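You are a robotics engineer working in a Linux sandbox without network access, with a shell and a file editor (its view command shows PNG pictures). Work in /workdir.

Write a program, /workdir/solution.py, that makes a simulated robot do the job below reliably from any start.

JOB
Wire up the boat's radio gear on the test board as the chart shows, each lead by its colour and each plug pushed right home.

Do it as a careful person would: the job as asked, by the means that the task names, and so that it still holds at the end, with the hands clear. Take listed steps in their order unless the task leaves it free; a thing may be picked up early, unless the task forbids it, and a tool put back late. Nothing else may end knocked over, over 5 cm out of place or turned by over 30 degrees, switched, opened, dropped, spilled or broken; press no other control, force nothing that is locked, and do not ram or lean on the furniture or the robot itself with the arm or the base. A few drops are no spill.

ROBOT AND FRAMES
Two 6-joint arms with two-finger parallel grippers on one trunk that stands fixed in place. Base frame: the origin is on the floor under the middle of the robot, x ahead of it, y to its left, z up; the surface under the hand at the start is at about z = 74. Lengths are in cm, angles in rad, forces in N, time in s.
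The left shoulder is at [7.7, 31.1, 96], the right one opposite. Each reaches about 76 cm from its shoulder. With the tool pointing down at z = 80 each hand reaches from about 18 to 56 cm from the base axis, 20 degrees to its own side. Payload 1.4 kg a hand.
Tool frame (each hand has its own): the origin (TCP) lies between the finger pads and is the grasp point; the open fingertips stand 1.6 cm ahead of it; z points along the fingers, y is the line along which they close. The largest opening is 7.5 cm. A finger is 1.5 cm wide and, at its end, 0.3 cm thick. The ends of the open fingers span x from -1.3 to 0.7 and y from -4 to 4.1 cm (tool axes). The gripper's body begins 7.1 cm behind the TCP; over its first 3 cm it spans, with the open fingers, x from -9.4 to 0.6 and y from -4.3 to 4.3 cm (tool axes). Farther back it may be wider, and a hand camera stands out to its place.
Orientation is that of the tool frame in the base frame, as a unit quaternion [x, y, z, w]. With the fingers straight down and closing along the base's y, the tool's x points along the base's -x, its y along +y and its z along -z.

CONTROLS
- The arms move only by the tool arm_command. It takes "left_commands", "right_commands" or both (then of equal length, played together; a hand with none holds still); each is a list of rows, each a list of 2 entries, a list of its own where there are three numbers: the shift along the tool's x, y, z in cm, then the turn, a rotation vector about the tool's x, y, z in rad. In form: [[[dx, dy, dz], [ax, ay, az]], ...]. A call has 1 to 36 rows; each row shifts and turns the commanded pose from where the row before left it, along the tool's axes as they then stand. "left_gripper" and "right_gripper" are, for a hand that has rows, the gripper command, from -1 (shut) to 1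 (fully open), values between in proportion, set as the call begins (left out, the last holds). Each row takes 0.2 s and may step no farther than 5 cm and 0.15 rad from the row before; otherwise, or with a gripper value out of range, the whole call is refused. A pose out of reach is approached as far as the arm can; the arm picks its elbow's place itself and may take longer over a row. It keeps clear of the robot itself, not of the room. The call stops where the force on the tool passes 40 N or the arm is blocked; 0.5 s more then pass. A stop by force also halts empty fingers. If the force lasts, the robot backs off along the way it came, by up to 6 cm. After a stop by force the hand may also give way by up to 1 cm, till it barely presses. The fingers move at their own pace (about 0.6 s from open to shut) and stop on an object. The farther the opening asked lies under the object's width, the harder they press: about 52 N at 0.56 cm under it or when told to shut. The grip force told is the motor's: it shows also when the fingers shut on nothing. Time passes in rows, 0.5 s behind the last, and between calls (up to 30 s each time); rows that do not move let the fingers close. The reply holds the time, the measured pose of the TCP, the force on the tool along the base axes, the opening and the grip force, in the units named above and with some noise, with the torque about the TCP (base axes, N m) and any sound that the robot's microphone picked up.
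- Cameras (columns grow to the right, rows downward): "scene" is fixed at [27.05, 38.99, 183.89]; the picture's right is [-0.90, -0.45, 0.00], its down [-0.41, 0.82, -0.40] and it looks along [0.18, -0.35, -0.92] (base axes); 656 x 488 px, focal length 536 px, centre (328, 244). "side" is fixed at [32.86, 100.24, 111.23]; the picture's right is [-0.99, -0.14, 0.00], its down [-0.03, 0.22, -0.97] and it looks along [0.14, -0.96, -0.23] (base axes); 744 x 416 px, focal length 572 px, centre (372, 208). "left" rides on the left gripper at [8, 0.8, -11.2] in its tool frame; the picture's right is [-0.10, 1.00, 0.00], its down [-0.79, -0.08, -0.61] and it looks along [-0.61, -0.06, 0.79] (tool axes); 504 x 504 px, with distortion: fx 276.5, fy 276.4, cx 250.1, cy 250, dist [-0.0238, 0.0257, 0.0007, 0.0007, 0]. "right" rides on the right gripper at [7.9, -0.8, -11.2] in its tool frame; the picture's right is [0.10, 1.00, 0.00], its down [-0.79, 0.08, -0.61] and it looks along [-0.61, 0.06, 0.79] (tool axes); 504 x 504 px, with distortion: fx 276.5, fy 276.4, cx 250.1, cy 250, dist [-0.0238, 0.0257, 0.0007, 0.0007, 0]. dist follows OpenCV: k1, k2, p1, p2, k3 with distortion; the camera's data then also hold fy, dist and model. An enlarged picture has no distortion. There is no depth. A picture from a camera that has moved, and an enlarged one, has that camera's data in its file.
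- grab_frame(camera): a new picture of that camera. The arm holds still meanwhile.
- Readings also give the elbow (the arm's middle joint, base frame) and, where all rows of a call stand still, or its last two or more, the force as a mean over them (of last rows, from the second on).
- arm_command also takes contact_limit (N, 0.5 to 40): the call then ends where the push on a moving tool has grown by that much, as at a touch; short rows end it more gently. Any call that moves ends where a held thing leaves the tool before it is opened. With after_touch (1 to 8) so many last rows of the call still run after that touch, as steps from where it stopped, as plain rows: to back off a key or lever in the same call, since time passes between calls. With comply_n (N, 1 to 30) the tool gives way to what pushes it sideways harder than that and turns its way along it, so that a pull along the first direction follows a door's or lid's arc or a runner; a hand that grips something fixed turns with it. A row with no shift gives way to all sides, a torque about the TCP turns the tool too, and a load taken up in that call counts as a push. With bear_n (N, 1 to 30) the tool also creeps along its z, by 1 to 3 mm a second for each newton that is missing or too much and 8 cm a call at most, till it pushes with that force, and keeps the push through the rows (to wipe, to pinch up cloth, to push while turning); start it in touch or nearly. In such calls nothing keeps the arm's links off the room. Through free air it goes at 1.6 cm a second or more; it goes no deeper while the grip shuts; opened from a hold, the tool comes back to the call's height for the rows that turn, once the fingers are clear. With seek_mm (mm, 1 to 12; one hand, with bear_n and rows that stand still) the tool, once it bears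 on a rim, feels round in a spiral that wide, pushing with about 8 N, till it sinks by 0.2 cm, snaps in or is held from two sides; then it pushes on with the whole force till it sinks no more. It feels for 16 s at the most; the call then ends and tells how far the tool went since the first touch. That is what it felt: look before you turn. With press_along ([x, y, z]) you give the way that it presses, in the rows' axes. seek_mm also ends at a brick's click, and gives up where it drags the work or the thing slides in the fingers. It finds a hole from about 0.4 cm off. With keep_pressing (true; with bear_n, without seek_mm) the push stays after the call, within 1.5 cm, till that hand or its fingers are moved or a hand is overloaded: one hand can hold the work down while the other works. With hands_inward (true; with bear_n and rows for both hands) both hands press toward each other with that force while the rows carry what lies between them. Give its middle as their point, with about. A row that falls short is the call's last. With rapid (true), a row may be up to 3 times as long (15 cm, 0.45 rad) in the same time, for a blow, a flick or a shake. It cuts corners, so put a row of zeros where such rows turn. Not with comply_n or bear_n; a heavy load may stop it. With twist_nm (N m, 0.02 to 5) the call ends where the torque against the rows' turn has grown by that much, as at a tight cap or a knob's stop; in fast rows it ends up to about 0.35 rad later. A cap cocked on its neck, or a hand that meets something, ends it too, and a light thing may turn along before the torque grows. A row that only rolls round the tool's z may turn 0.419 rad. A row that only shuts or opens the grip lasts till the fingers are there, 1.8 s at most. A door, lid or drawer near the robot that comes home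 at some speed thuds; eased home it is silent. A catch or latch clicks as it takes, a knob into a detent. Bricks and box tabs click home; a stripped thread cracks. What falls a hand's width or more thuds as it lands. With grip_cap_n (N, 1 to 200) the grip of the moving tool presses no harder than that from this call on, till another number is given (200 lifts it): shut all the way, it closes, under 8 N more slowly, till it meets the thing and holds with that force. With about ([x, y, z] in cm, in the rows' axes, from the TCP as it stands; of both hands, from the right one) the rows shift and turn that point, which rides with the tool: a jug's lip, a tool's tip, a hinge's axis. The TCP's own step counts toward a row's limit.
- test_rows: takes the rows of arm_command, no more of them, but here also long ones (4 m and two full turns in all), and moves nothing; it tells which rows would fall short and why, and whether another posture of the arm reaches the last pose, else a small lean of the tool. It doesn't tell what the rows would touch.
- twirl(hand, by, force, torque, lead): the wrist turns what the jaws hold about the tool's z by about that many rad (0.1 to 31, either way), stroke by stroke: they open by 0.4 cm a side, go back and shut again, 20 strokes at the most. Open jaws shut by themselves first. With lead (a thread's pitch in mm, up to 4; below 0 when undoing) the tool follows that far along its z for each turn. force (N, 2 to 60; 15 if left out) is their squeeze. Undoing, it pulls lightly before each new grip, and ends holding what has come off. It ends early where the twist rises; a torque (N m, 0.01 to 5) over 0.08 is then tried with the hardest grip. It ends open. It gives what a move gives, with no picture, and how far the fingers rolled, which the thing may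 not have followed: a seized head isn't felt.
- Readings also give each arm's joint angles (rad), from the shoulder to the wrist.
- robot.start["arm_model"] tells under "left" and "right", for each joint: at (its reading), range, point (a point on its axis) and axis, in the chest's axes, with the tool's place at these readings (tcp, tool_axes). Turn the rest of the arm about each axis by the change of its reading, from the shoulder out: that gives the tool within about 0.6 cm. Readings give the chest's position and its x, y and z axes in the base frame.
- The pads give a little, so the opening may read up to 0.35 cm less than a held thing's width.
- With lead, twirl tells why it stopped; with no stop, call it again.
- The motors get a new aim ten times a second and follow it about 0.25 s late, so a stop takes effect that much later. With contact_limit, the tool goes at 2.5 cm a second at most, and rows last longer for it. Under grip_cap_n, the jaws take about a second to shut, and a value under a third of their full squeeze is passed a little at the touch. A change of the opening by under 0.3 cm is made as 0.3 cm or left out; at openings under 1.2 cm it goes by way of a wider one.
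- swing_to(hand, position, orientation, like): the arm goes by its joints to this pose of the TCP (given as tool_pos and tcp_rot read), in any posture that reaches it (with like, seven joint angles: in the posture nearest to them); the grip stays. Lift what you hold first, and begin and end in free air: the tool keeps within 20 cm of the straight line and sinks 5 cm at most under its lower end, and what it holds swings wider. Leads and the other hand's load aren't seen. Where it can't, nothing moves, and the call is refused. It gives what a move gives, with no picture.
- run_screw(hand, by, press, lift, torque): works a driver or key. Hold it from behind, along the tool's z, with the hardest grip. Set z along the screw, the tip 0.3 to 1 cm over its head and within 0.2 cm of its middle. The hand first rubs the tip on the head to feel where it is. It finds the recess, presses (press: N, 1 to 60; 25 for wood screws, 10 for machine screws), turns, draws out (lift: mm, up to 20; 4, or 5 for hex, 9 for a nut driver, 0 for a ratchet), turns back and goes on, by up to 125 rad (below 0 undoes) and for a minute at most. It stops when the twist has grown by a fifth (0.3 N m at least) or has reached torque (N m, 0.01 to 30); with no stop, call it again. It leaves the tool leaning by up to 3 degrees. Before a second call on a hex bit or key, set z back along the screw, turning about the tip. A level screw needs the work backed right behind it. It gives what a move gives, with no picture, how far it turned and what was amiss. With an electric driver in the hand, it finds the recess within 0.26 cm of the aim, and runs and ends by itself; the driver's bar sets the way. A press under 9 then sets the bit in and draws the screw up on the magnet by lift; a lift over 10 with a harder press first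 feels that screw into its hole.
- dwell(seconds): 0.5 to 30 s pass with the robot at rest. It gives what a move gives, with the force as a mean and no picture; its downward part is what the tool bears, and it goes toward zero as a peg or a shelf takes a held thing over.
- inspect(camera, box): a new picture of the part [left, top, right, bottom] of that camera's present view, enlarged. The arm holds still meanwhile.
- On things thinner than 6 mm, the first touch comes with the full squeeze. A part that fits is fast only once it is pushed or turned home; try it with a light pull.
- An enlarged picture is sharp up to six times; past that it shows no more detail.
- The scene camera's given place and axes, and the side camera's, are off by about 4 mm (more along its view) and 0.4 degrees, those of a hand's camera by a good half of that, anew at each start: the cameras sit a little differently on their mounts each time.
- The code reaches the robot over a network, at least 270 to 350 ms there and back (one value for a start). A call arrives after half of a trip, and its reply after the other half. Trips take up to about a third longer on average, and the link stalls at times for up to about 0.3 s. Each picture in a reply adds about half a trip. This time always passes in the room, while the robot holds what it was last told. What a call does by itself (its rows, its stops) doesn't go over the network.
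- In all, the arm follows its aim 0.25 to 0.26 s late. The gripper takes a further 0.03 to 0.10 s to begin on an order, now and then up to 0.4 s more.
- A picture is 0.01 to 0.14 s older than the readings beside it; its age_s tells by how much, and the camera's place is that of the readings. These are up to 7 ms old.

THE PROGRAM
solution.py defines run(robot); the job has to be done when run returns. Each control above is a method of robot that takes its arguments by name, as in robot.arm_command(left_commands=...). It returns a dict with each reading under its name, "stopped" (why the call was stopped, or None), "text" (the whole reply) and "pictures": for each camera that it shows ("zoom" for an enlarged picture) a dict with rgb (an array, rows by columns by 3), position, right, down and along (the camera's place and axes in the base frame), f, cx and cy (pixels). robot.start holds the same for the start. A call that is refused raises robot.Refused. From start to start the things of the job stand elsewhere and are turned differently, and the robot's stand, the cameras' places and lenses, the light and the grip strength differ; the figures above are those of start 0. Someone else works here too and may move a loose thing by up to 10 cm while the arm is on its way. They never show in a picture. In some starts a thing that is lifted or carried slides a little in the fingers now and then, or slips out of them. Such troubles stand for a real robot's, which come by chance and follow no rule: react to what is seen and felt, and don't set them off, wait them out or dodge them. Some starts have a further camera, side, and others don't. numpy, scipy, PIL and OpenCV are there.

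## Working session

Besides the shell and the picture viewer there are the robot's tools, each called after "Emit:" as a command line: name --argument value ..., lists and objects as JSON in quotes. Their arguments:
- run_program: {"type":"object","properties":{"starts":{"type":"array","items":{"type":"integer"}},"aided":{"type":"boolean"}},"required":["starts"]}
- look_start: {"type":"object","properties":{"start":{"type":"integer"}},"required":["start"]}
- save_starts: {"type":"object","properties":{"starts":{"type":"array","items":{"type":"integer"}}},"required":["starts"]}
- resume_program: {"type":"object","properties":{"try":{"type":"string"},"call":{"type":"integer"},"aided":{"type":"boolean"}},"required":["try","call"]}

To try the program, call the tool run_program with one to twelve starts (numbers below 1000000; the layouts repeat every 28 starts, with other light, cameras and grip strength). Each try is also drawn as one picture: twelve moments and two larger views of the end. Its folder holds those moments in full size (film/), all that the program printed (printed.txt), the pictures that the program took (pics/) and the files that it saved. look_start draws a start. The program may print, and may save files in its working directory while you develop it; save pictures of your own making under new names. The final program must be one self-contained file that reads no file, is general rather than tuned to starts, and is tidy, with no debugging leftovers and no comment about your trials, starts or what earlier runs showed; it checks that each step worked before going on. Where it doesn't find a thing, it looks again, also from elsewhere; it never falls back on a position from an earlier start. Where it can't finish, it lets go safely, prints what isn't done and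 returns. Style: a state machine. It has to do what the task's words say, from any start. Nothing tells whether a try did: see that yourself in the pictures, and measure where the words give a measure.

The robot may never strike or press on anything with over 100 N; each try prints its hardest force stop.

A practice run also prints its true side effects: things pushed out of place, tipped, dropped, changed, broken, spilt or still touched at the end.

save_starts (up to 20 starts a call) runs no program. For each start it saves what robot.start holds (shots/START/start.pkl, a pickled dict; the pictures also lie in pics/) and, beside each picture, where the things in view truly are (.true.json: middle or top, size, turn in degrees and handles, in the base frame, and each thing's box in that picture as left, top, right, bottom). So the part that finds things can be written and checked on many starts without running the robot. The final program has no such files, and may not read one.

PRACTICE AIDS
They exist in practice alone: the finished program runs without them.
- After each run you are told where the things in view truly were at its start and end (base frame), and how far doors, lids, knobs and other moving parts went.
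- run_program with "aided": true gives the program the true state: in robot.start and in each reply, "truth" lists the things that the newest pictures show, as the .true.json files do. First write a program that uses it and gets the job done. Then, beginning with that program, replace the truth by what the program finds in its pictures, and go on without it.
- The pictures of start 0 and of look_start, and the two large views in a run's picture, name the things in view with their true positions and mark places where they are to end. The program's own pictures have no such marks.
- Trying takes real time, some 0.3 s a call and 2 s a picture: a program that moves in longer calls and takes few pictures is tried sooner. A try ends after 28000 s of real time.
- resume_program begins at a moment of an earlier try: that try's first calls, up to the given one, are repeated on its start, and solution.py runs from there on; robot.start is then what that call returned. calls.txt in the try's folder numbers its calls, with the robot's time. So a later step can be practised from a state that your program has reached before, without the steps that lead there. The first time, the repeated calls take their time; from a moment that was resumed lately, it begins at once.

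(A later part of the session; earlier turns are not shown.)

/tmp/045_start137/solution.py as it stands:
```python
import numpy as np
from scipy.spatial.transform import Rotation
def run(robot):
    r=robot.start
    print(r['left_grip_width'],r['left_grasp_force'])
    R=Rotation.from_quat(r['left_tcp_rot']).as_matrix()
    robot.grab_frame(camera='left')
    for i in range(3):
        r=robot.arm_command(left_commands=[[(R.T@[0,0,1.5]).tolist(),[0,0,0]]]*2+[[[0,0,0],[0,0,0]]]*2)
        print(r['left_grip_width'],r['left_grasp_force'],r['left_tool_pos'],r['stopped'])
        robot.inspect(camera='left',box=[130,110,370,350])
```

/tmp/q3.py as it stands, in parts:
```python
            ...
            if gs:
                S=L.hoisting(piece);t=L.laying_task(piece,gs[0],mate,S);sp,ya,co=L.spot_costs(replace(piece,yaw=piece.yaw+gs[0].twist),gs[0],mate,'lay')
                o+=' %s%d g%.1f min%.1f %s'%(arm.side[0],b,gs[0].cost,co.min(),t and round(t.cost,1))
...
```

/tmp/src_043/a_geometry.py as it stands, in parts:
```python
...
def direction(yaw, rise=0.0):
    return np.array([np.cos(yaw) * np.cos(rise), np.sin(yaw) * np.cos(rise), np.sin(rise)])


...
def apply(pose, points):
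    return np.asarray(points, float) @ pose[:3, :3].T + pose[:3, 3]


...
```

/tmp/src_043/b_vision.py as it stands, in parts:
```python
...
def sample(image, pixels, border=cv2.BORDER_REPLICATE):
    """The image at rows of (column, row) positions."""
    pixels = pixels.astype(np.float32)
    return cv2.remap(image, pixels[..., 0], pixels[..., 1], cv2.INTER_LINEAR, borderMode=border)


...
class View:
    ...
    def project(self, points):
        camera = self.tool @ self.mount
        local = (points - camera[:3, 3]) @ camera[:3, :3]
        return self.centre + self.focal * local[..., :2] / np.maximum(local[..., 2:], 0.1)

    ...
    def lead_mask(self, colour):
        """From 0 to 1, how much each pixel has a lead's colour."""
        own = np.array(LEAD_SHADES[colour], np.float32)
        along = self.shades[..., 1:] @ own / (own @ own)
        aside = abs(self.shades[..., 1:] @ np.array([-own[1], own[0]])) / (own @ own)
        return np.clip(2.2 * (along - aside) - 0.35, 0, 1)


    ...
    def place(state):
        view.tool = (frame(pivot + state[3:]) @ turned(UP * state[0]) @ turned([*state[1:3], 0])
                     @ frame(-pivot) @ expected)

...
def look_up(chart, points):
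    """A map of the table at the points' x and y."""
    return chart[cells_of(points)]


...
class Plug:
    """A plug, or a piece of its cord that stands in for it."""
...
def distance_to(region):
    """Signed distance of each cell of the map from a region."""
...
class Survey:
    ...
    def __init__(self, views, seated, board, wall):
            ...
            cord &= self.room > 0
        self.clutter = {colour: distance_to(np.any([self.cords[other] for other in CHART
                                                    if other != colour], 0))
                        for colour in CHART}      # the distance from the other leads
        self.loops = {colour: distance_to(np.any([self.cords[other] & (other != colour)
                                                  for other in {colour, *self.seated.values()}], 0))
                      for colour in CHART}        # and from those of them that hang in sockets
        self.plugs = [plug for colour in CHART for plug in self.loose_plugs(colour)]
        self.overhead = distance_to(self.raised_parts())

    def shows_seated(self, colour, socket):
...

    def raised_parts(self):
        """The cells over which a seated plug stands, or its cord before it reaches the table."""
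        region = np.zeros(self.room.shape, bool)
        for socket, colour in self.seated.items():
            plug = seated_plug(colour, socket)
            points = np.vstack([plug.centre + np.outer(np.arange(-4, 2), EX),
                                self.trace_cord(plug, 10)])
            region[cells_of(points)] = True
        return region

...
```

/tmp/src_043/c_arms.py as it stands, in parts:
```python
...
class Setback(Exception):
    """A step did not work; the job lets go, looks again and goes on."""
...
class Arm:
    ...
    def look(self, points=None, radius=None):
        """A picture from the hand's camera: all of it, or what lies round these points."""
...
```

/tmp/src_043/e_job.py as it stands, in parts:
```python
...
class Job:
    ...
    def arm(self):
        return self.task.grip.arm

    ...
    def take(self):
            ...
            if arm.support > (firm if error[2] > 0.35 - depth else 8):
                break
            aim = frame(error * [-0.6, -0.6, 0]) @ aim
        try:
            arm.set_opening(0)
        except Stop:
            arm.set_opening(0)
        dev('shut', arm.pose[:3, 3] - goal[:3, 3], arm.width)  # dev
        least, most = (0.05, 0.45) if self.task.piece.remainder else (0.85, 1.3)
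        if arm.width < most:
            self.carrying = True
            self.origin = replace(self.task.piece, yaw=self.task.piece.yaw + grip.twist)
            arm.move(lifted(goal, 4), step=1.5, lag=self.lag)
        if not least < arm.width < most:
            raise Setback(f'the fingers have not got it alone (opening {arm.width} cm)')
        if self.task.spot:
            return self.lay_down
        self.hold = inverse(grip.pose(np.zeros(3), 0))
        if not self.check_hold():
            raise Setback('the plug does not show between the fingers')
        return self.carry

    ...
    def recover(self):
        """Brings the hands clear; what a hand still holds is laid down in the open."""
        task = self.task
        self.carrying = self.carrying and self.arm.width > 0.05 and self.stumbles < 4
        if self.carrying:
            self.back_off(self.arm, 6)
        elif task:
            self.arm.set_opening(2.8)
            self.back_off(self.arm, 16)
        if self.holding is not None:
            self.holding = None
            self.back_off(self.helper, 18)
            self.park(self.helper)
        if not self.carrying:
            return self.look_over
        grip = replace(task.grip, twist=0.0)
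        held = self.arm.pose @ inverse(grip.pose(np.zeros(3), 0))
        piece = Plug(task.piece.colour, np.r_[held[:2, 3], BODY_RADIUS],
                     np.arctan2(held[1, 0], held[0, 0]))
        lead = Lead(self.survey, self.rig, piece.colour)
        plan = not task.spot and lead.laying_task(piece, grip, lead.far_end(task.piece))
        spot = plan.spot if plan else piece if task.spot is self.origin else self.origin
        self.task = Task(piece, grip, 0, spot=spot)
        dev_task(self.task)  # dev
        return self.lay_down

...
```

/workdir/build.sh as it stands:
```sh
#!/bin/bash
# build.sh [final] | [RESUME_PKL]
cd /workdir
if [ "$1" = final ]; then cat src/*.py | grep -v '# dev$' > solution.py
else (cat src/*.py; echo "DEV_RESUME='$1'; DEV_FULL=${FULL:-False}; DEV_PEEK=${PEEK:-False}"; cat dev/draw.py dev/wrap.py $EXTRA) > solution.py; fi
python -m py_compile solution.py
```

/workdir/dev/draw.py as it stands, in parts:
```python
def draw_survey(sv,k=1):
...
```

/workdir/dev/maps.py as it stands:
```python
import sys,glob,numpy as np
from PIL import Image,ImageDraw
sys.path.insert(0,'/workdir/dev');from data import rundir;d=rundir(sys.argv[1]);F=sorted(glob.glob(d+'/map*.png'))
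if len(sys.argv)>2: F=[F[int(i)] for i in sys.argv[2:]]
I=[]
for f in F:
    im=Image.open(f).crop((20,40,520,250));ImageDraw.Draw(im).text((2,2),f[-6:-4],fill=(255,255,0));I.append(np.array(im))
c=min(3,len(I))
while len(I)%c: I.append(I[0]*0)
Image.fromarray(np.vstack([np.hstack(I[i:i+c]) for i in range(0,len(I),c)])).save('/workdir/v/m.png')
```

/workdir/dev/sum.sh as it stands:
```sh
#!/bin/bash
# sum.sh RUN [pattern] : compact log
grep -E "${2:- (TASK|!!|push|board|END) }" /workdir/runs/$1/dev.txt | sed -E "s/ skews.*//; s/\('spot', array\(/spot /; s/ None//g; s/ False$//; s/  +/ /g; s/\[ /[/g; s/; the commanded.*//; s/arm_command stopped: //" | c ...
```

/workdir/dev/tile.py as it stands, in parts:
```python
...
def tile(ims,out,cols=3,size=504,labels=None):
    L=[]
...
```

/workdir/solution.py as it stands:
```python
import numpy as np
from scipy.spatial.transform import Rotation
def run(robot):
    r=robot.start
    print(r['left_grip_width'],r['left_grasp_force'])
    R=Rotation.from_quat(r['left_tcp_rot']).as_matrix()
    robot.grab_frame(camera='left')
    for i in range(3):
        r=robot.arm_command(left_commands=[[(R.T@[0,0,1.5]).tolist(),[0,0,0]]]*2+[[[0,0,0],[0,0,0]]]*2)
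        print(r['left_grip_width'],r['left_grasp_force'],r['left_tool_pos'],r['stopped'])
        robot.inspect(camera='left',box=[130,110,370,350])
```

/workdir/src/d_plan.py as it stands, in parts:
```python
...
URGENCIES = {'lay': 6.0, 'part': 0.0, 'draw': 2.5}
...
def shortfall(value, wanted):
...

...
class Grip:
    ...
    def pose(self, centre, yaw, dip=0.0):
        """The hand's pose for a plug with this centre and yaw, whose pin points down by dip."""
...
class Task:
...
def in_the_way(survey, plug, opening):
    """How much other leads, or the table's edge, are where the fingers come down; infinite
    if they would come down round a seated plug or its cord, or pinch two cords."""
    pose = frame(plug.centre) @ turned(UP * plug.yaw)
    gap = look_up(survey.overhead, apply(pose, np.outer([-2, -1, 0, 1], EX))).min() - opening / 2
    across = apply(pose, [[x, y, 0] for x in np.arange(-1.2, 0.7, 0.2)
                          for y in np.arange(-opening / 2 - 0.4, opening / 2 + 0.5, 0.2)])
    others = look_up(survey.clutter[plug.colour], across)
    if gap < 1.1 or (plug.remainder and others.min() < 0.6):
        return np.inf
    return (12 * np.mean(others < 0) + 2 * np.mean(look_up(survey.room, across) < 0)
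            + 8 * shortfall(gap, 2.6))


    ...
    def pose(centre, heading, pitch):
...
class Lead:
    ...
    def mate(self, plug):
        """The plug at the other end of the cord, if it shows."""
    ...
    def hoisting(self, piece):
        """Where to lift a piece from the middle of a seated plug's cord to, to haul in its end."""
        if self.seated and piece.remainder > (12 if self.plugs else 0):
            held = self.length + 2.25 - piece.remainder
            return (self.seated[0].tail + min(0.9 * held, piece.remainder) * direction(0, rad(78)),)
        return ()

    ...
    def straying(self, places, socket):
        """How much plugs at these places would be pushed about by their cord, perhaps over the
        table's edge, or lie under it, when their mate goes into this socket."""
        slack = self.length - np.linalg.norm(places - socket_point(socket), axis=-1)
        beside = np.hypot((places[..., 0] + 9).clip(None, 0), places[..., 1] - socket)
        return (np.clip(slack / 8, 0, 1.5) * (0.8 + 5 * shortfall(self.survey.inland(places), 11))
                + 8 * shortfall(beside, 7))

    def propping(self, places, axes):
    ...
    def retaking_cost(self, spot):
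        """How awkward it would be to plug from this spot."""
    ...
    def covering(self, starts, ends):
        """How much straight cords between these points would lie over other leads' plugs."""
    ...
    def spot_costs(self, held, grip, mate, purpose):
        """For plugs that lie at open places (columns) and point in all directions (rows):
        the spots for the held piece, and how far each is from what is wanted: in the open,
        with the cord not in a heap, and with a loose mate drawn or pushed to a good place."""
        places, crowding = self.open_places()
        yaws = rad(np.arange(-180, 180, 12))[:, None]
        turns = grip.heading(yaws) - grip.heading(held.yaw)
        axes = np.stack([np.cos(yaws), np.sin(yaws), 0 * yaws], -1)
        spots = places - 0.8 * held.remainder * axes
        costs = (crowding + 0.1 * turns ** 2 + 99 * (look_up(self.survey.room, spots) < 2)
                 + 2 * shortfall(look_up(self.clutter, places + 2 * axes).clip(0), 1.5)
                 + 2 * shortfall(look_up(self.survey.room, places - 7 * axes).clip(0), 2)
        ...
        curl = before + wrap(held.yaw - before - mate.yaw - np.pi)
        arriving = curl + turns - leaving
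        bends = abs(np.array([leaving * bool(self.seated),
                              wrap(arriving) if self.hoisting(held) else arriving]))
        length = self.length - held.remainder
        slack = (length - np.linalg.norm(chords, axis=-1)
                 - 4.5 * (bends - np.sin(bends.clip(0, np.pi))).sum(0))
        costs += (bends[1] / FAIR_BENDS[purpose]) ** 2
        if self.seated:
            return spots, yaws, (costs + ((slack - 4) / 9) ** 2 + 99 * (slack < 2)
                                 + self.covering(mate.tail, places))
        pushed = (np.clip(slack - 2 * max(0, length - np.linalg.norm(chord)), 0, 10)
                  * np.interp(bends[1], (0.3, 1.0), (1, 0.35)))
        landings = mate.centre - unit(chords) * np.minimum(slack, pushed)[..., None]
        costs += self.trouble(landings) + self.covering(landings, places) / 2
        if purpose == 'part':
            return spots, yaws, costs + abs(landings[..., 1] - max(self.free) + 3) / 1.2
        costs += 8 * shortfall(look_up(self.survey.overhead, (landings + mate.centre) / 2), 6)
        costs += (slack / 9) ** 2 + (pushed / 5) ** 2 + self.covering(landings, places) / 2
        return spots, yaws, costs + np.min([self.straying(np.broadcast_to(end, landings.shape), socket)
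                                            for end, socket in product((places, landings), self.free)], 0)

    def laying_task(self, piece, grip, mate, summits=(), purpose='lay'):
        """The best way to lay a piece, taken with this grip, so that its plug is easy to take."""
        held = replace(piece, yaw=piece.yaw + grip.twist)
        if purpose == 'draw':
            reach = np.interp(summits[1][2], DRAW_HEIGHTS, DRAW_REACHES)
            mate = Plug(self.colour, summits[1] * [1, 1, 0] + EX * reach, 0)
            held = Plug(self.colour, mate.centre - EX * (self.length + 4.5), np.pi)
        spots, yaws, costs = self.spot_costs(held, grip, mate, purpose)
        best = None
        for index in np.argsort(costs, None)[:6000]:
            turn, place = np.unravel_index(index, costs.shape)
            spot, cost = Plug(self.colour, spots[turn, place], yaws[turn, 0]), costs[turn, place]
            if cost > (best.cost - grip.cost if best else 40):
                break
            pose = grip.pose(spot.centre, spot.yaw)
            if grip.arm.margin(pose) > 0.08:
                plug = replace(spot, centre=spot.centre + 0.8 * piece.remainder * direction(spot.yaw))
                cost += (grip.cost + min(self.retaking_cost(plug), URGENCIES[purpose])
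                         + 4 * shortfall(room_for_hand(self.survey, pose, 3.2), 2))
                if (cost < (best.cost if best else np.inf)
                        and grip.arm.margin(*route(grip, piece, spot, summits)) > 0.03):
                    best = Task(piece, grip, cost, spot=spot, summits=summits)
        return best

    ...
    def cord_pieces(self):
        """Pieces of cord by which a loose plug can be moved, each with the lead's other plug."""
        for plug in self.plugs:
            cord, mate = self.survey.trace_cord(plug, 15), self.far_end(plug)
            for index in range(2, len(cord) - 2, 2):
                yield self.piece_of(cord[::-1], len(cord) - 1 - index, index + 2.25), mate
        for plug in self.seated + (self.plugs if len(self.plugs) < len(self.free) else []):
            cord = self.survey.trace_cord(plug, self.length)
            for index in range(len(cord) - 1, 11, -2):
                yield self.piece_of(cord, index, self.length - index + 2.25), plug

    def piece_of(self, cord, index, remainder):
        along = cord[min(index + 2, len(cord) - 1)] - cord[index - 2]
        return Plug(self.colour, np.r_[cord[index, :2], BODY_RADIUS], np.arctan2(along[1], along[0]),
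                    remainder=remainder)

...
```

```bash
cd /workdir; ls runs/045_start137/pics | tail -12; python - <<'E'
import sys,glob,numpy as np;sys.path.insert(0,'dev')
from tile import tile
from PIL import Image
F=sorted(glob.glob('runs/045_start137/pics/*.png'))[-4:]
tile([np.array(Image.open(f).convert('RGB')) for f in F],'v/t.png',4,size=400)
E
for d in runs/04[0-4]_start*; do awk '/ TASK /{c=($NF!="None")} / shut /&&c{printf "%s ",$NF}' $d/dev.txt; done; echo
```

```text
230_left.json
230_left.png
232_zoom.json
232_zoom.png
234_zoom.json
234_zoom.png
236_zoom.json
236_zoom.png
0.13 0.16 0.10 0.06 0.11 0.15 0.16 0.00 0.07 0.13 0.00 0.10 0.16 0.15 0.12 0.19 0.64 0.00 0.00 0.11 
```

View /workdir/v/t.png

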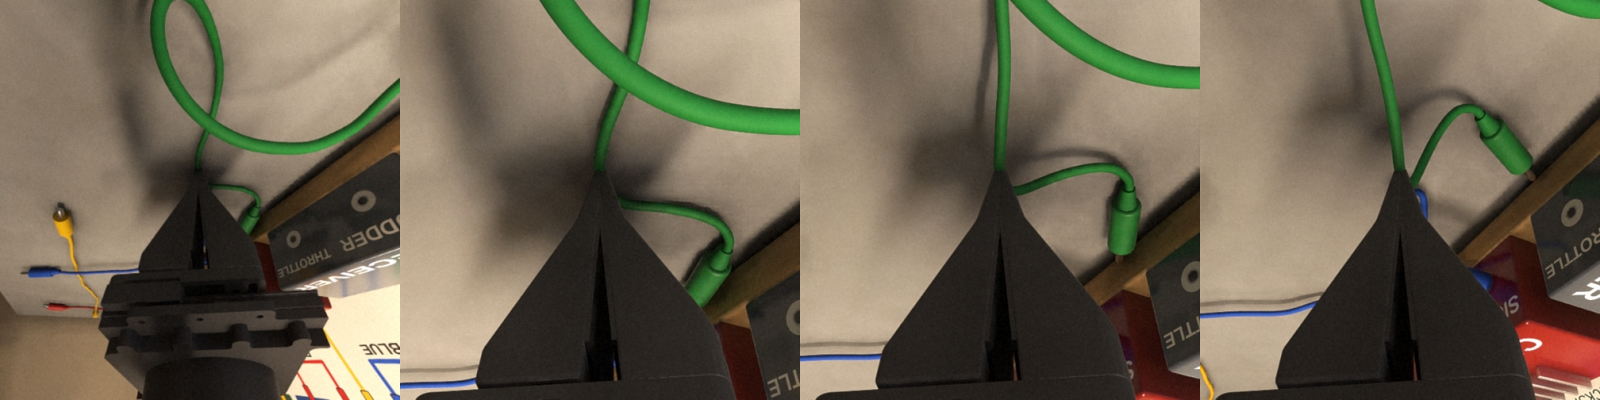

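```bash
cd /workdir; sed -n '1,60p;225,320p' src/b_vision.py; cat dev/firsts.sh dev/plan3.py
```

```text
# ---------------------------------------------------------------------------- pictures
def sample(image, pixels, border=cv2.BORDER_REPLICATE):
    """The image at rows of (column, row) positions."""
    pixels = pixels.astype(np.float32)
    return cv2.remap(image, pixels[..., 0], pixels[..., 1], cv2.INTER_LINEAR, borderMode=border)


def raw_shades(rgb):
    levels = np.log(cv2.GaussianBlur(rgb.astype(np.float32), (0, 0), 0.6) + 6)
    red, green, blue = np.moveaxis(levels, -1, 0)
    return np.stack([levels.mean(-1), red - green, blue - green], -1)


def table_shade(rgb):
    """The commonest bright colour in the part of the picture that the hand leaves free."""
    shades = raw_shades(rgb)[:len(rgb) * 2 // 5:2, ::2].reshape(-1, 3)
    shades = shades[shades[:, 0] > np.percentile(shades[:, 0], 85) - 0.5]
    shade = np.median(shades, 0)
    for spread in (0.15, 0.08, 0.05):
        shade = np.median(shades[np.linalg.norm((shades - shade)[:, 1:], axis=1) < spread], 0)
    return shade


class View:
    """A hand camera's picture, without distortion and colour cast. `tool` places the hand,
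    and so the camera, in the frame that the view is asked about."""

    def __init__(self, picture, mount, tool, opening, white):
        rgb, self.focal = picture['rgb'], picture['f']
        self.centre = np.array([picture['cx'], picture['cy']]) - 0.5
        if np.any(picture.get('dist')):
            lens = np.array([[self.focal, 0, self.centre[0]],
                             [0, picture.get('fy', self.focal), self.centre[1]], [0, 0, 1]])
            plain = lens.copy()
            plain[1, 1] = self.focal
            maps = cv2.initUndistortRectifyMap(lens, np.array(picture['dist']), None, plain,
                                               rgb.shape[1::-1], cv2.CV_32FC1)
            rgb = cv2.remap(rgb, *maps, cv2.INTER_LINEAR, borderMode=cv2.BORDER_REPLICATE)
        self.rgb = cv2.GaussianBlur(rgb.astype(np.float32), (0, 0), 0.7)
        self.shades = raw_shades(rgb) - white.astype(np.float32)
        upper = self.shades[:len(rgb) * 2 // 5]
        plain = upper[np.linalg.norm(upper[..., 1:], axis=-1) < 0.1, 0]
        self.shades[..., 0] -= (np.percentile(plain, 65) if len(plain) > upper[..., 0].size / 5
                                else np.percentile(self.shades[..., 0], 90))
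        self.mount, self.tool, self.opening = mount, tool, opening

    @property
    def eye(self):
        return apply(self.tool, self.mount[:3, 3])

    def project(self, points):
        camera = self.tool @ self.mount
        local = (points - camera[:3, 3]) @ camera[:3, :3]
        return self.centre + self.focal * local[..., :2] / np.maximum(local[..., 2:], 0.1)

    def rays(self, pixels):
        flat = (pixels - self.centre) / self.focal
        ahead = np.ones(flat.shape[:-1] + (1,))
        return np.concatenate([flat, ahead], -1) @ (self.tool @ self.mount)[:3, :3].T


def look_up(chart, points):
    """A map of the table at the points' x and y."""
    return chart[cells_of(points)]


@dataclass
class Plug:
    """A plug, or a piece of its cord that stands in for it."""
    colour: str
    centre: np.ndarray        # of its body
    yaw: float                # where its pin points
    score: float = 0.0
    remainder: float = 0.0    # of a piece of cord: how far ahead of it the plug is
    dip: float = 0.0          # of its pin, where the cord props up its tail

    @property
    def tail(self):
        """Where the cord comes out."""
        return self.centre - (BODY_LENGTH / 2 + RELIEF_LENGTH) * direction(self.yaw)


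def seated_plug(colour, socket):
    return Plug(colour, np.array([-BODY_LENGTH / 2, socket, SOCKET_HEIGHT]), 0.0)


def plug_template():
    """Points about a lying plug's centre with weights: for its body and cord, against
    anything of its colour beside and before them."""
    groups = [(1.0, product(np.linspace(-1.1, 1.1, 7), (-0.4, 0, 0.4))),
              (0.3, product((-1.9, -2.3, -2.7, -3.1), (0,))),
              (-0.6, product((-1, 0, 1), (-1.25, -1, 1, 1.25))),
              (-0.5, product((2.3, 2.7, 3.1), (-0.3, 0, 0.3))),
              (-0.3, product((-2.4, -2.9), (-0.8, 0.8)))]
    points, weights = [], []
    for weight, group in groups:
        group = [[x, y, 0] for x, y in group]
        points += group
        weights += [weight / len(group)] * len(group)
    return np.array(points), np.array(weights)


TEMPLATE_POINTS, TEMPLATE_WEIGHTS = plug_template()


def find_plugs(view, colour, places):
    """The plugs of a colour that lie at any of these places, the likeliest first. Other
    cords may run across them."""
    own = view.lead_mask(colour) * view.unhidden()
    others = np.max([view.lead_mask(other) for other in CHART if other != colour], 0)
    covered = np.clip(own + 0.75 * cv2.dilate(others, np.ones((3, 3))) * view.unhidden(), 0, 1)

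    def at(mask, points):
        return sample(mask, view.project(points), cv2.BORDER_CONSTANT)

    disc = np.array([0.4 * direction(yaw) for yaw in np.arange(6) * np.pi / 3] + [np.zeros(3)])
    places = places[np.concatenate([at(covered, part[None])[0] for part in
                                    np.array_split(places, len(places) // 30000 + 1)]) > 0.3]
    if len(places):
        around = places[:30000, None] + disc
        places = places[:30000][(at(covered, around).mean(1) > 0.6) & (at(own, around).mean(1) > 0.1)]
    if not len(places):
        return []
    yaws, wanted = rad(np.arange(-180, 180, 6)), TEMPLATE_WEIGHTS.clip(0)
    scores = np.zeros((len(yaws), len(places)))
    for row, yaw in zip(scores, yaws):
        points = places[:, None] + apply(turned(UP * yaw), TEMPLATE_POINTS)
        shown = at(own, points)
        row += at(covered, points) @ wanted + shown @ (TEMPLATE_WEIGHTS - wanted)
        row *= shown @ wanted > 0.6
    plugs = []
    while scores.max() > 0.95:
        turn, place = np.unravel_index(scores.argmax(), scores.shape)
        plugs.append(Plug(colour, places[place], yaws[turn], scores.max()))
        scores[:, np.linalg.norm(places - places[place], axis=1) < 2.8] = 0
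    return plugs


def find_cord(view, piece):
    """The stretch of cord nearest to where this one is expected; None if there is none."""
    mask = view.lead_mask(piece.colour) * view.unhidden()
    offsets, turns = np.arange(-2.5, 2.51, 0.05), np.arange(-0.5, 0.51, 0.05)
    centres = piece.centre + np.outer(offsets, direction(piece.yaw + np.pi / 2))
    scores = np.array([sample(mask, view.project(
        centres[:, None] - UP * (BODY_RADIUS - CORD_RADIUS)
        + np.outer(np.linspace(-1.5, 1.5, 15), direction(piece.yaw + turn))),
        cv2.BORDER_CONSTANT).mean(1) for turn in turns])
    scores = ndimage.gaussian_filter(scores, 1.5) - 0.04 * abs(offsets)
    turn, offset = np.unravel_index(scores.argmax(), scores.shape)
    if scores.max() > 0.4:
        return replace(piece, centre=centres[offset], yaw=piece.yaw + turns[turn])


def map_points(height):
    return np.dstack([MAP_POINTS, np.full(MAP_POINTS.shape[:2], height)])

#!/bin/bash
# dev/firsts.sh RUNPREFIX : replan the first green and red task of each try
for c in green red; do L=""; for d in runs/$1*; do n=$(grep -m1 "TASK $c" $d/dev.txt | cut -d' ' -f1); L="$L $(basename $d):$((n-5))"; done; python dev/plan3.py $c $L > /tmp/d_$c.txt 2>&1 & done; wait
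cat /tmp/d_green.txt /tmp/d_red.txt | grep -v margins | cut -c10- | sed 's/ sock None rem 0//; s/summit \[\[.*\], \[/top [/'
"""python dev/plan3.py COLOUR[,COLOUR] RUN[:call]... : next task of given leads"""
import sys;sys.path.insert(0,'/workdir/dev')
from plan2 import *
from plan2 import G
for a in sys.argv[2:]:
    run,c=(a.split(':')+[0])[:2];job=surveyed(run,int(c),load(run))
    for col in sys.argv[1].split(','):
        t=G['Lead'](job.survey,job.rig,col).next_task(4,[]);print(a,show(t))
        if t and t.spot: print('    margins',np.array([t.grip.arm.margin(p) for p in G['route'](t.grip,t.piece,t.spot,t.summits)]))
```

```bash
cd /workdir; dev/firsts.sh 044 > /tmp/first_old.txt; python - <<'E'
import re
def sub(f,a,b):
    s=open(f).read(); assert s.count(a)==1,(f,a,s.count(a)); open(f,'w').write(s.replace(a,b))
B,D,J='src/b_vision.py','src/d_plan.py','src/e_job.py'
sub(B,'''        self.overhead = distance_to(self.raised_parts())
''','''        self.overheads = {colour: distance_to(self.raised_parts(colour)) for colour in CHART}
        self.overhead = np.min(list(self.overheads.values()), 0)
''')
sub(B,'''    def raised_parts(self):
        """The cells over which a seated plug stands, or its cord before it reaches the table."""
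        region = np.zeros(self.room.shape, bool)
        for socket, colour in self.seated.items():
''','''    def raised_parts(self, colour):
        """The cells under a lead's seated plugs, and under its cord till it reaches the table."""
        region = np.zeros(self.room.shape, bool)
        for socket in set(CHART[colour]) & set(self.seated):
''')
sub(B,'''def map_points(height):''','''def shows_held_cord(view, colour):
    """Whether a cord of this colour comes out from between the shut fingers."""
    points = np.array([[[1.0, y, z] for y in np.arange(-0.5, 0.51, 0.1)]
                       for z in np.arange(-1.5, 2.1, 0.1)])
    return sample(view.lead_mask(colour), view.project(apply(view.tool, points))).max() > 0.5


def map_points(height):''')
sub(D,'''    gap = look_up(survey.overhead, apply(pose, np.outer([-2, -1, 0, 1], EX))).min() - opening / 2
''','''    gap = min(look_up(overhead, apply(pose, np.outer([-2, -1, 0, 1], EX))).min() - opening / 2
              for colour, overhead in survey.overheads.items()
              if colour != plug.colour or plug.centre[2] <= BODY_RADIUS)
''')
sub(D,'''            return (self.seated[0].tail + min(0.9 * held, piece.remainder) * direction(0, rad(78)),)
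''','''            way = direction(0, rad(np.interp(held, (8, 14), (110, 78))))
            return (self.seated[0].tail + min(0.9 * held, piece.remainder) * way,)
''')
sub(D,'''        """How much plugs at these places would be pushed about by their cord, perhaps over the
        table's edge, or lie under it, when their mate goes into this socket."""''','''        """How much plugs at these places would be pushed about by their cord, over the table's
        edge or under seated plugs, or would lie under it, when their mate goes into this socket."""''')
sub(D,'''                + 8 * shortfall(beside, 7))
''','''                + 12 * shortfall(look_up(self.survey.overhead, places), np.maximum(1, slack - 8))
                + 8 * shortfall(beside, 7))
''')
sub(D,'''        with the cord not in a heap, and with a loose mate drawn or pushed to a good place."""''','''        with the cord not in a heap, and with a loose mate drawn or pushed to a good place;
        and how much the other end would stray if this one, or else the mate, is plugged first."""''')
sub(D,'''        if self.seated:
            return spots, yaws, (costs + ((slack - 4) / 9) ** 2 + 99 * (slack < 2)
                                 + self.covering(mate.tail, places))
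''','''        strays = np.zeros((2, *costs.shape))
        if self.seated:
            costs += ((slack - 4) / 9) ** 2 + 99 * (slack < 2) + self.covering(mate.tail, places)
            return spots, yaws, costs, strays
''')
sub(D,'''            return spots, yaws, costs + abs(landings[..., 1] - max(self.free) + 3) / 1.2
''','''            return spots, yaws, costs + abs(landings[..., 1] - max(self.free) + 3) / 1.2, strays
''')
sub(D,'''        return spots, yaws, costs + np.min([self.straying(np.broadcast_to(end, landings.shape), socket)
                                            for end, socket in product((places, landings), self.free)], 0)
''','''        for stray, end in zip(strays, (landings, places)):
            stray += np.min([self.straying(end, socket) for socket in self.free], 0)
        return spots, yaws, costs, strays
''')
sub(D,'''        spots, yaws, costs = self.spot_costs(held, grip, mate, purpose)
        best = None
        for index in np.argsort(costs, None)[:6000]:
''','''        spots, yaws, costs, strays = self.spot_costs(held, grip, mate, purpose)
        costs, strays, best = costs + strays.min(0), strays - strays.min(0), None
        for index in np.argsort(costs, None)[:6000]:
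''')
sub(D,'''                cost += (grip.cost + min(self.retaking_cost(plug), URGENCIES[purpose])
''','''                firsts = strays[:, turn, place] + [self.retaking_cost(plug), URGENCIES[purpose]]
                cost += (grip.cost + firsts.min()
''')
sub(D,'''            for index in range(len(cord) - 1, 11, -2):''','''            for index in range(len(cord) - 1, 6 if self.seated else 11, -2):''')
sub(D,'''        return Plug(self.colour, np.r_[cord[index, :2], BODY_RADIUS], np.arctan2(along[1], along[0]),
                    remainder=remainder)''','''        return Plug(self.colour, np.r_[cord[index, :2], max(BODY_RADIUS, cord[index, 2])],
                    np.arctan2(along[1], along[0]), remainder=remainder)''')
sub(J,'''        least, most = (0.05, 0.45) if self.task.piece.remainder else (0.85, 1.3)
''','''        least, most = (-np.inf, 0.45) if self.task.piece.remainder else (0.85, 1.3)
''')
sub(J,'''        if self.task.spot:
            return self.lay_down
''','''        if self.task.piece.remainder and not self.holds_cord():
            raise Setback('the cord does not show between the fingers')
        if self.task.spot:
            return self.lay_down
''')
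sub(J,'''    @property
    def held_ends(self):''','''    def holds_cord(self):
        """The pads give by about as much as a cord is thick, so only a picture tells."""
        return shows_held_cord(self.arm.look([self.arm.pose[:3, 3]], 4), self.task.piece.colour)

    @property
    def held_ends(self):''')
sub(J,'''        self.carrying = self.carrying and self.arm.width > 0.05 and self.stumbles < 4
''','''        self.carrying = (self.carrying and self.stumbles < 4
                         and (self.arm.width > 0.05 or task.piece.remainder and self.holds_cord()))
''')
E
./build.sh; sed -i 's/sp,ya,co=L.spot_costs/sp,ya,co,_=L.spot_costs/' /tmp/q3.py; python /tmp/q3.py 044_start143 438 red; dev/firsts.sh 044 > /tmp/first_new.txt; diff /tmp/first_old.txt /tmp/first_new.txt
```

```text
[-4.55  0.38] 36 4.25 inf 
[-6.31 -0.56] 23 6.25 inf 
[-8.21 -1.2 ] 14 8.25 inf 
[-10.18  -1.51] 19 10.25 inf 
[-11.93  -2.44] 36 12.25 inf 
[-13.36  -3.84] 51 14.25 inf 
[-4.06 -0.23] 6 3.25 inf 
[-6.05 -0.43] 9 5.25 inf 
[-8.   -0.86] 12 7.25 inf 
[-9.95 -1.29] 20 9.25 inf 
[-11.71  -2.25] 33 11.25 inf 
[-13.28  -3.48] 45 13.25 inf 
[-14.54  -5.04] 59 15.25 inf 
[-15.31  -6.88] 77 17.25 inf 
[-15.43  -8.87] 91 19.25 inf 
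[-15.21 -10.86] 109 21.25 inf 
[-14.16 -12.55] 135 23.25 inf 
[-12.48 -13.61] 159 25.25 inf 
[-10.51 -13.94] 175 27.25 0.0  l1 g3.0 min1.1 None r1 g0.0 min0.9 3.7
red [-10.51 -13.94] 175 right [15.  0.  0.] back=1 op 3.2 cost 11.8 sock None rem 27 spot [ -5.12 -16.92] -96 summit [[-6.0, -13.0, 10.0]]
1c1
< 141:98 green [-10.6  37.6] 162 left [20.  7.  0.] back=1 op 2.4 cost 5.1 spot [-21.4  -2.2] -156 top [-21.0, 31.0, 30.0]]
---
> 141:98 green [-10.6  37.6] 162 left [20.  7.  0.] back=1 op 2.4 cost 5.5 spot [-21.4  -2.2] -156 top [-21.0, 31.0, 30.0]]
3c3
< 143:60 green [-8.8 30. ] -174 left [20.  0.  0.] back=1 op 3.2 cost 5.4 spot [-15.8  -0.8] -132 top [-21.0, 32.0, 30.0]]
---
> 143:60 green [-8.8 30. ] -174 left [20.  0.  0.] back=1 op 3.2 cost 5.4 spot [-15.8   0.6] -132 top [-21.0, 32.0, 30.0]]
5,6c5,6
< 145:94 green [-18.2  27.4] -180 left [20.  0.  0.] back=1 op 3.2 cost 4.1 spot [-20.   -3.6] -132 top [-24.0, 30.0, 30.0]]
< 146:75 green [-5.2 29.6] 174 left [20.  0.  0.] back=1 op 3.2 cost 5.8 spot [-17.2   4.8] -168 top [-21.0, 31.0, 30.0]]
---
> 145:94 green [-18.2  27.4] -180 left [20.  0.  0.] back=1 op 3.2 cost 4.5 spot [-20.   -3.6] -132 top [-24.0, 30.0, 30.0]]
> 146:75 green [-5.2 29.6] 174 left [20.  0.  0.] back=1 op 3.2 cost 6.1 spot [-15.8   4.8] -168 top [-21.0, 31.0, 30.0]]
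8,10c8,10
< 148:64 green [-13.6  24.2] -168 left [20.  0.  0.] back=1 op 3.2 cost 4.5 spot [-17.2  -3.6] -120 top [-24.0, 30.0, 30.0]]
< 149:58 green [-10.6  29.2] -180 left [20.  0.  0.] back=1 op 3.2 cost 4.5 spot [-20.   -2.2] -144 top [-21.0, 32.0, 30.0]]
< 150:95 green [-22.   30.4] -180 left [ 10.   0. -12.] back=1 op 2.4 cost 6.0 spot [-21.4  -2.2] -132 top [-24.0, 30.0, 30.0]]
---
> 148:64 green [-13.6  24.2] -168 left [20.  0.  0.] back=1 op 3.2 cost 4.9 spot [-17.2  -3.6] -120 top [-24.0, 30.0, 30.0]]
> 149:58 green [-10.6  29.2] -180 left [20.  0.  0.] back=1 op 3.2 cost 4.7 spot [-18.6   0.6] -144 top [-21.0, 32.0, 30.0]]
> 150:95 green [-22.   30.4] -180 left [ 10.   0. -12.] back=1 op 2.4 cost 6.4 spot [-21.4  -2.2] -132 top [-24.0, 30.0, 30.0]]
15c15
< 143:368 red [ -9.6 -33. ] -168 right [20.  0.  0.] back=1 op 3.2 cost 5.3 spot [-7.4 -6.4] 144 top [-21.0, -34.0, 28.0]]
---
> 143:368 red [ -9.6 -33. ] -168 right [20.  0.  0.] back=1 op 3.2 cost 5.5 spot [-14.4   3.4] 120 top [-21.0, -34.0, 28.0]]
```

```bash
cd /workdir; ./build.sh /workdir/runs/044_start143/state433.pkl
```

```text
(no output)
```

Emit:
resume_program --try "044_start143" --call 433

```text
start 143: the program ran to its end; ended at 1157 s after 146 calls; force stops 0; side effects: none; picture: runs/046_start143/film.png
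truly, at the start (base frame, cm): green lead middle [57.5, 28.6, 74.2]; green plug middle [39.4, 25.9, 74.6], turned 98.0 degrees; green plug middle [75.6, 31.2, 74.6], turned -82.0 degrees; blue lead middle [45.4, -6.4, 74.2]; blue plug middle [45.2, 11.9, 74.6], turned 1.0 degrees; blue plug middle [45.6, -24.7, 74.6], turned -179.0 degrees; yellow lead middle [40.3, -1.7, 74.2]; yellow plug middle [40.9, 18.8, 74.6], turned -2.0 degrees; yellow plug middle [39.8, -22.3, 74.6], turned 178.0 degrees; red lead middle [58.7, -31.5, 74.2]; red plug middle [41.5, -36.9, 74.6], turned 107.0 degrees; red plug middle [76.0, -26.2, 74.6], turned -73.0 degrees; radio test board middle [54.7, -3.3, 80.2], turned -88.0 degrees; scrap tray middle [38.5, 41.0, 75.4], turned -90.0 degrees
truly, at the end (base frame, cm): green lead middle [45.6, 13.2, 76.2]; green plug middle [47.7, 19.6, 77.7], turned -87.0 degrees; green plug middle [48.0, 13.5, 77.7], turned -88.0 degrees; blue lead middle [40.2, 8.4, 76.0]; blue plug middle [48.5, 2.3, 77.7], turned -88.0 degrees; blue plug middle [48.2, 8.4, 77.7], turned -87.0 degrees; yellow lead middle [39.7, -14.6, 75.7]; yellow plug middle [48.4, -2.8, 77.7], turned -87.0 degrees; yellow plug middle [49.5, -26.2, 77.7], turned -88.0 degrees; red lead middle [42.4, -15.1, 76.2]; red plug middle [48.7, -7.8, 77.7], turned -86.0 degrees; red plug middle [48.9, -16.6, 77.7], turned -86.0 degrees; scrap tray middle [38.5, 41.0, 75.4], turned -90.0 degrees; motor clamp middle [36.8, 57.0, 74.5], turned -95.0 degrees; thumb nut middle [42.3, 57.0, 74.8], turned 0.0 degrees; launch hull middle [52.0, 55.0, 79.0], turned -90.0 degrees
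All eight plugs are home.
```

```bash
cd /workdir; dev/sum.sh 046_start143 ' (TASK|!!|END|STOPPED|shut) ' | cut -c1-220; python dev/maps.py 046_start143
```

```text
5 TASK red [-10.51 -13.83] 166.00 right [15. 0. 0.] True 2.40 cost 12.18 socket spot [-5.12, -16.92]), -96) [[-6.0, -13.0, 10.0]] 27.25
15 shut [0.03 -0.36 -1.23] 0.12
36 TASK red [-1.4 -13.4] 12.00 right [35. 0. -12.] False 3.20 cost 10.28 socket spot [-15.8, -38.6]), -96) ()
46 shut [0.21 -0.13 -0.22] 1.08
65 TASK red [-9.6 -10.8] 84.00 right [35. 0. 0.] False 3.20 cost 1.91 socket -4.20 ()
74 shut [-0.93 0.06 -0.19] 1.08
109 TASK red [-16.2 -23.6] -114.00 right [35. 0. 24.] False 3.20 cost 2.98 socket -13.05 ()
118 shut [-0.31 -0.07 -0.24] 1.08
146 !! All eight plugs are home.
146 END real 1846
```

View /workdir/v/m.png

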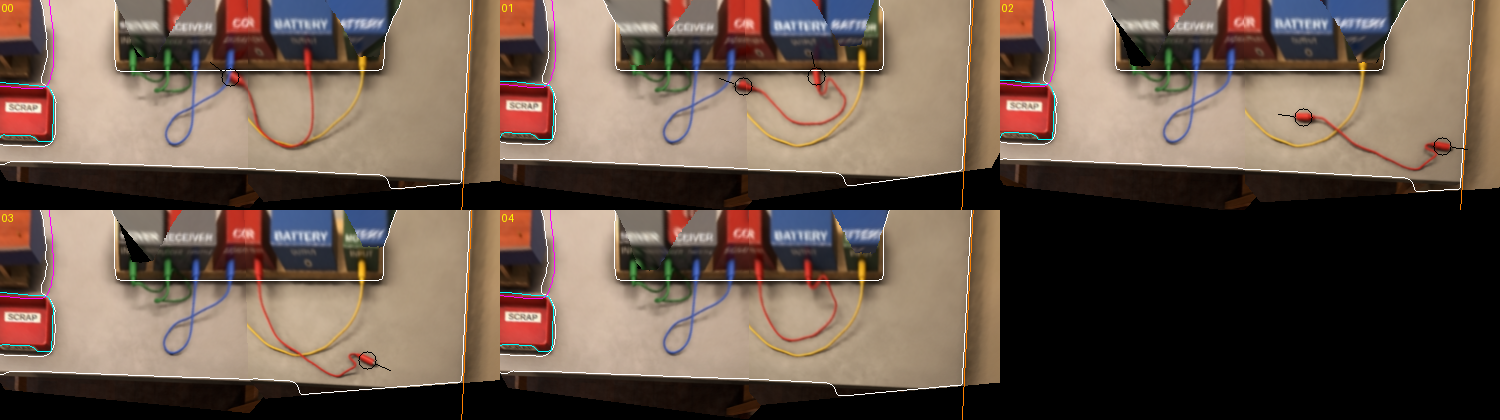

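```bash
cd /workdir; awk '$1>=10 && $1<=32' runs/046_start143/dev.txt | cut -c1-160
```

```text
10 camera shift [-0.01 -0.15  0.19]
11 above [ 0.17 -0.02  0.05]
12 down [ 0.09 -0.11 -0.59] [0.1, 0.2, 1.4]
13 down [ 0.02 -0.1  -1.18] [0.8, -0.6, 2.2]
14 down [ 0.03 -0.1  -1.19] [-0.5, 0.6, 7.1]
15 shut [ 0.03 -0.36 -1.23] 0.12
17 == lay_down real 1342 t 879.60
18 tow 2.31 [ -8. -14.   9.] [2.5, 0.9, -10.6]
19 tow 2.12 [ -8. -14.  10.] [1.2, 1.0, -12.8]
20 tow 2.17 [ -8. -15.  10.] [-0.1, 0.4, -13.0]
21 tow 2.42 [ -8. -15.  10.] [-2.0, -1.4, -10.9]
22 tow 2.33 [ -7. -15.  10.] [-3.8, -2.6, -11.2]
23 tow 2.40 [ -7. -15.  10.] [-2.1, -1.6, -9.7]
24 tow 2.38 [ -6. -15.   9.] [-2.5, -2.6, -9.9]
25 tow 1.74 [ -6. -15.   9.] [-1.3, -1.7, -7.0]
26 tow 0.65 [ -6. -16.   9.] [-1.7, -1.2, -3.8]
27 tow 0.68 [ -6. -17.   9.] [0.0, 0.9, -1.6]
28 tow 0.84 [ -5. -17.   9.] [0.1, 1.9, -1.3]
29 heard pop
29 laid [ 0.98 -0.09  0.06] 0.12 [0.1, -0.2, 3.6]
31 == look_over real 1402 t 903.40
```

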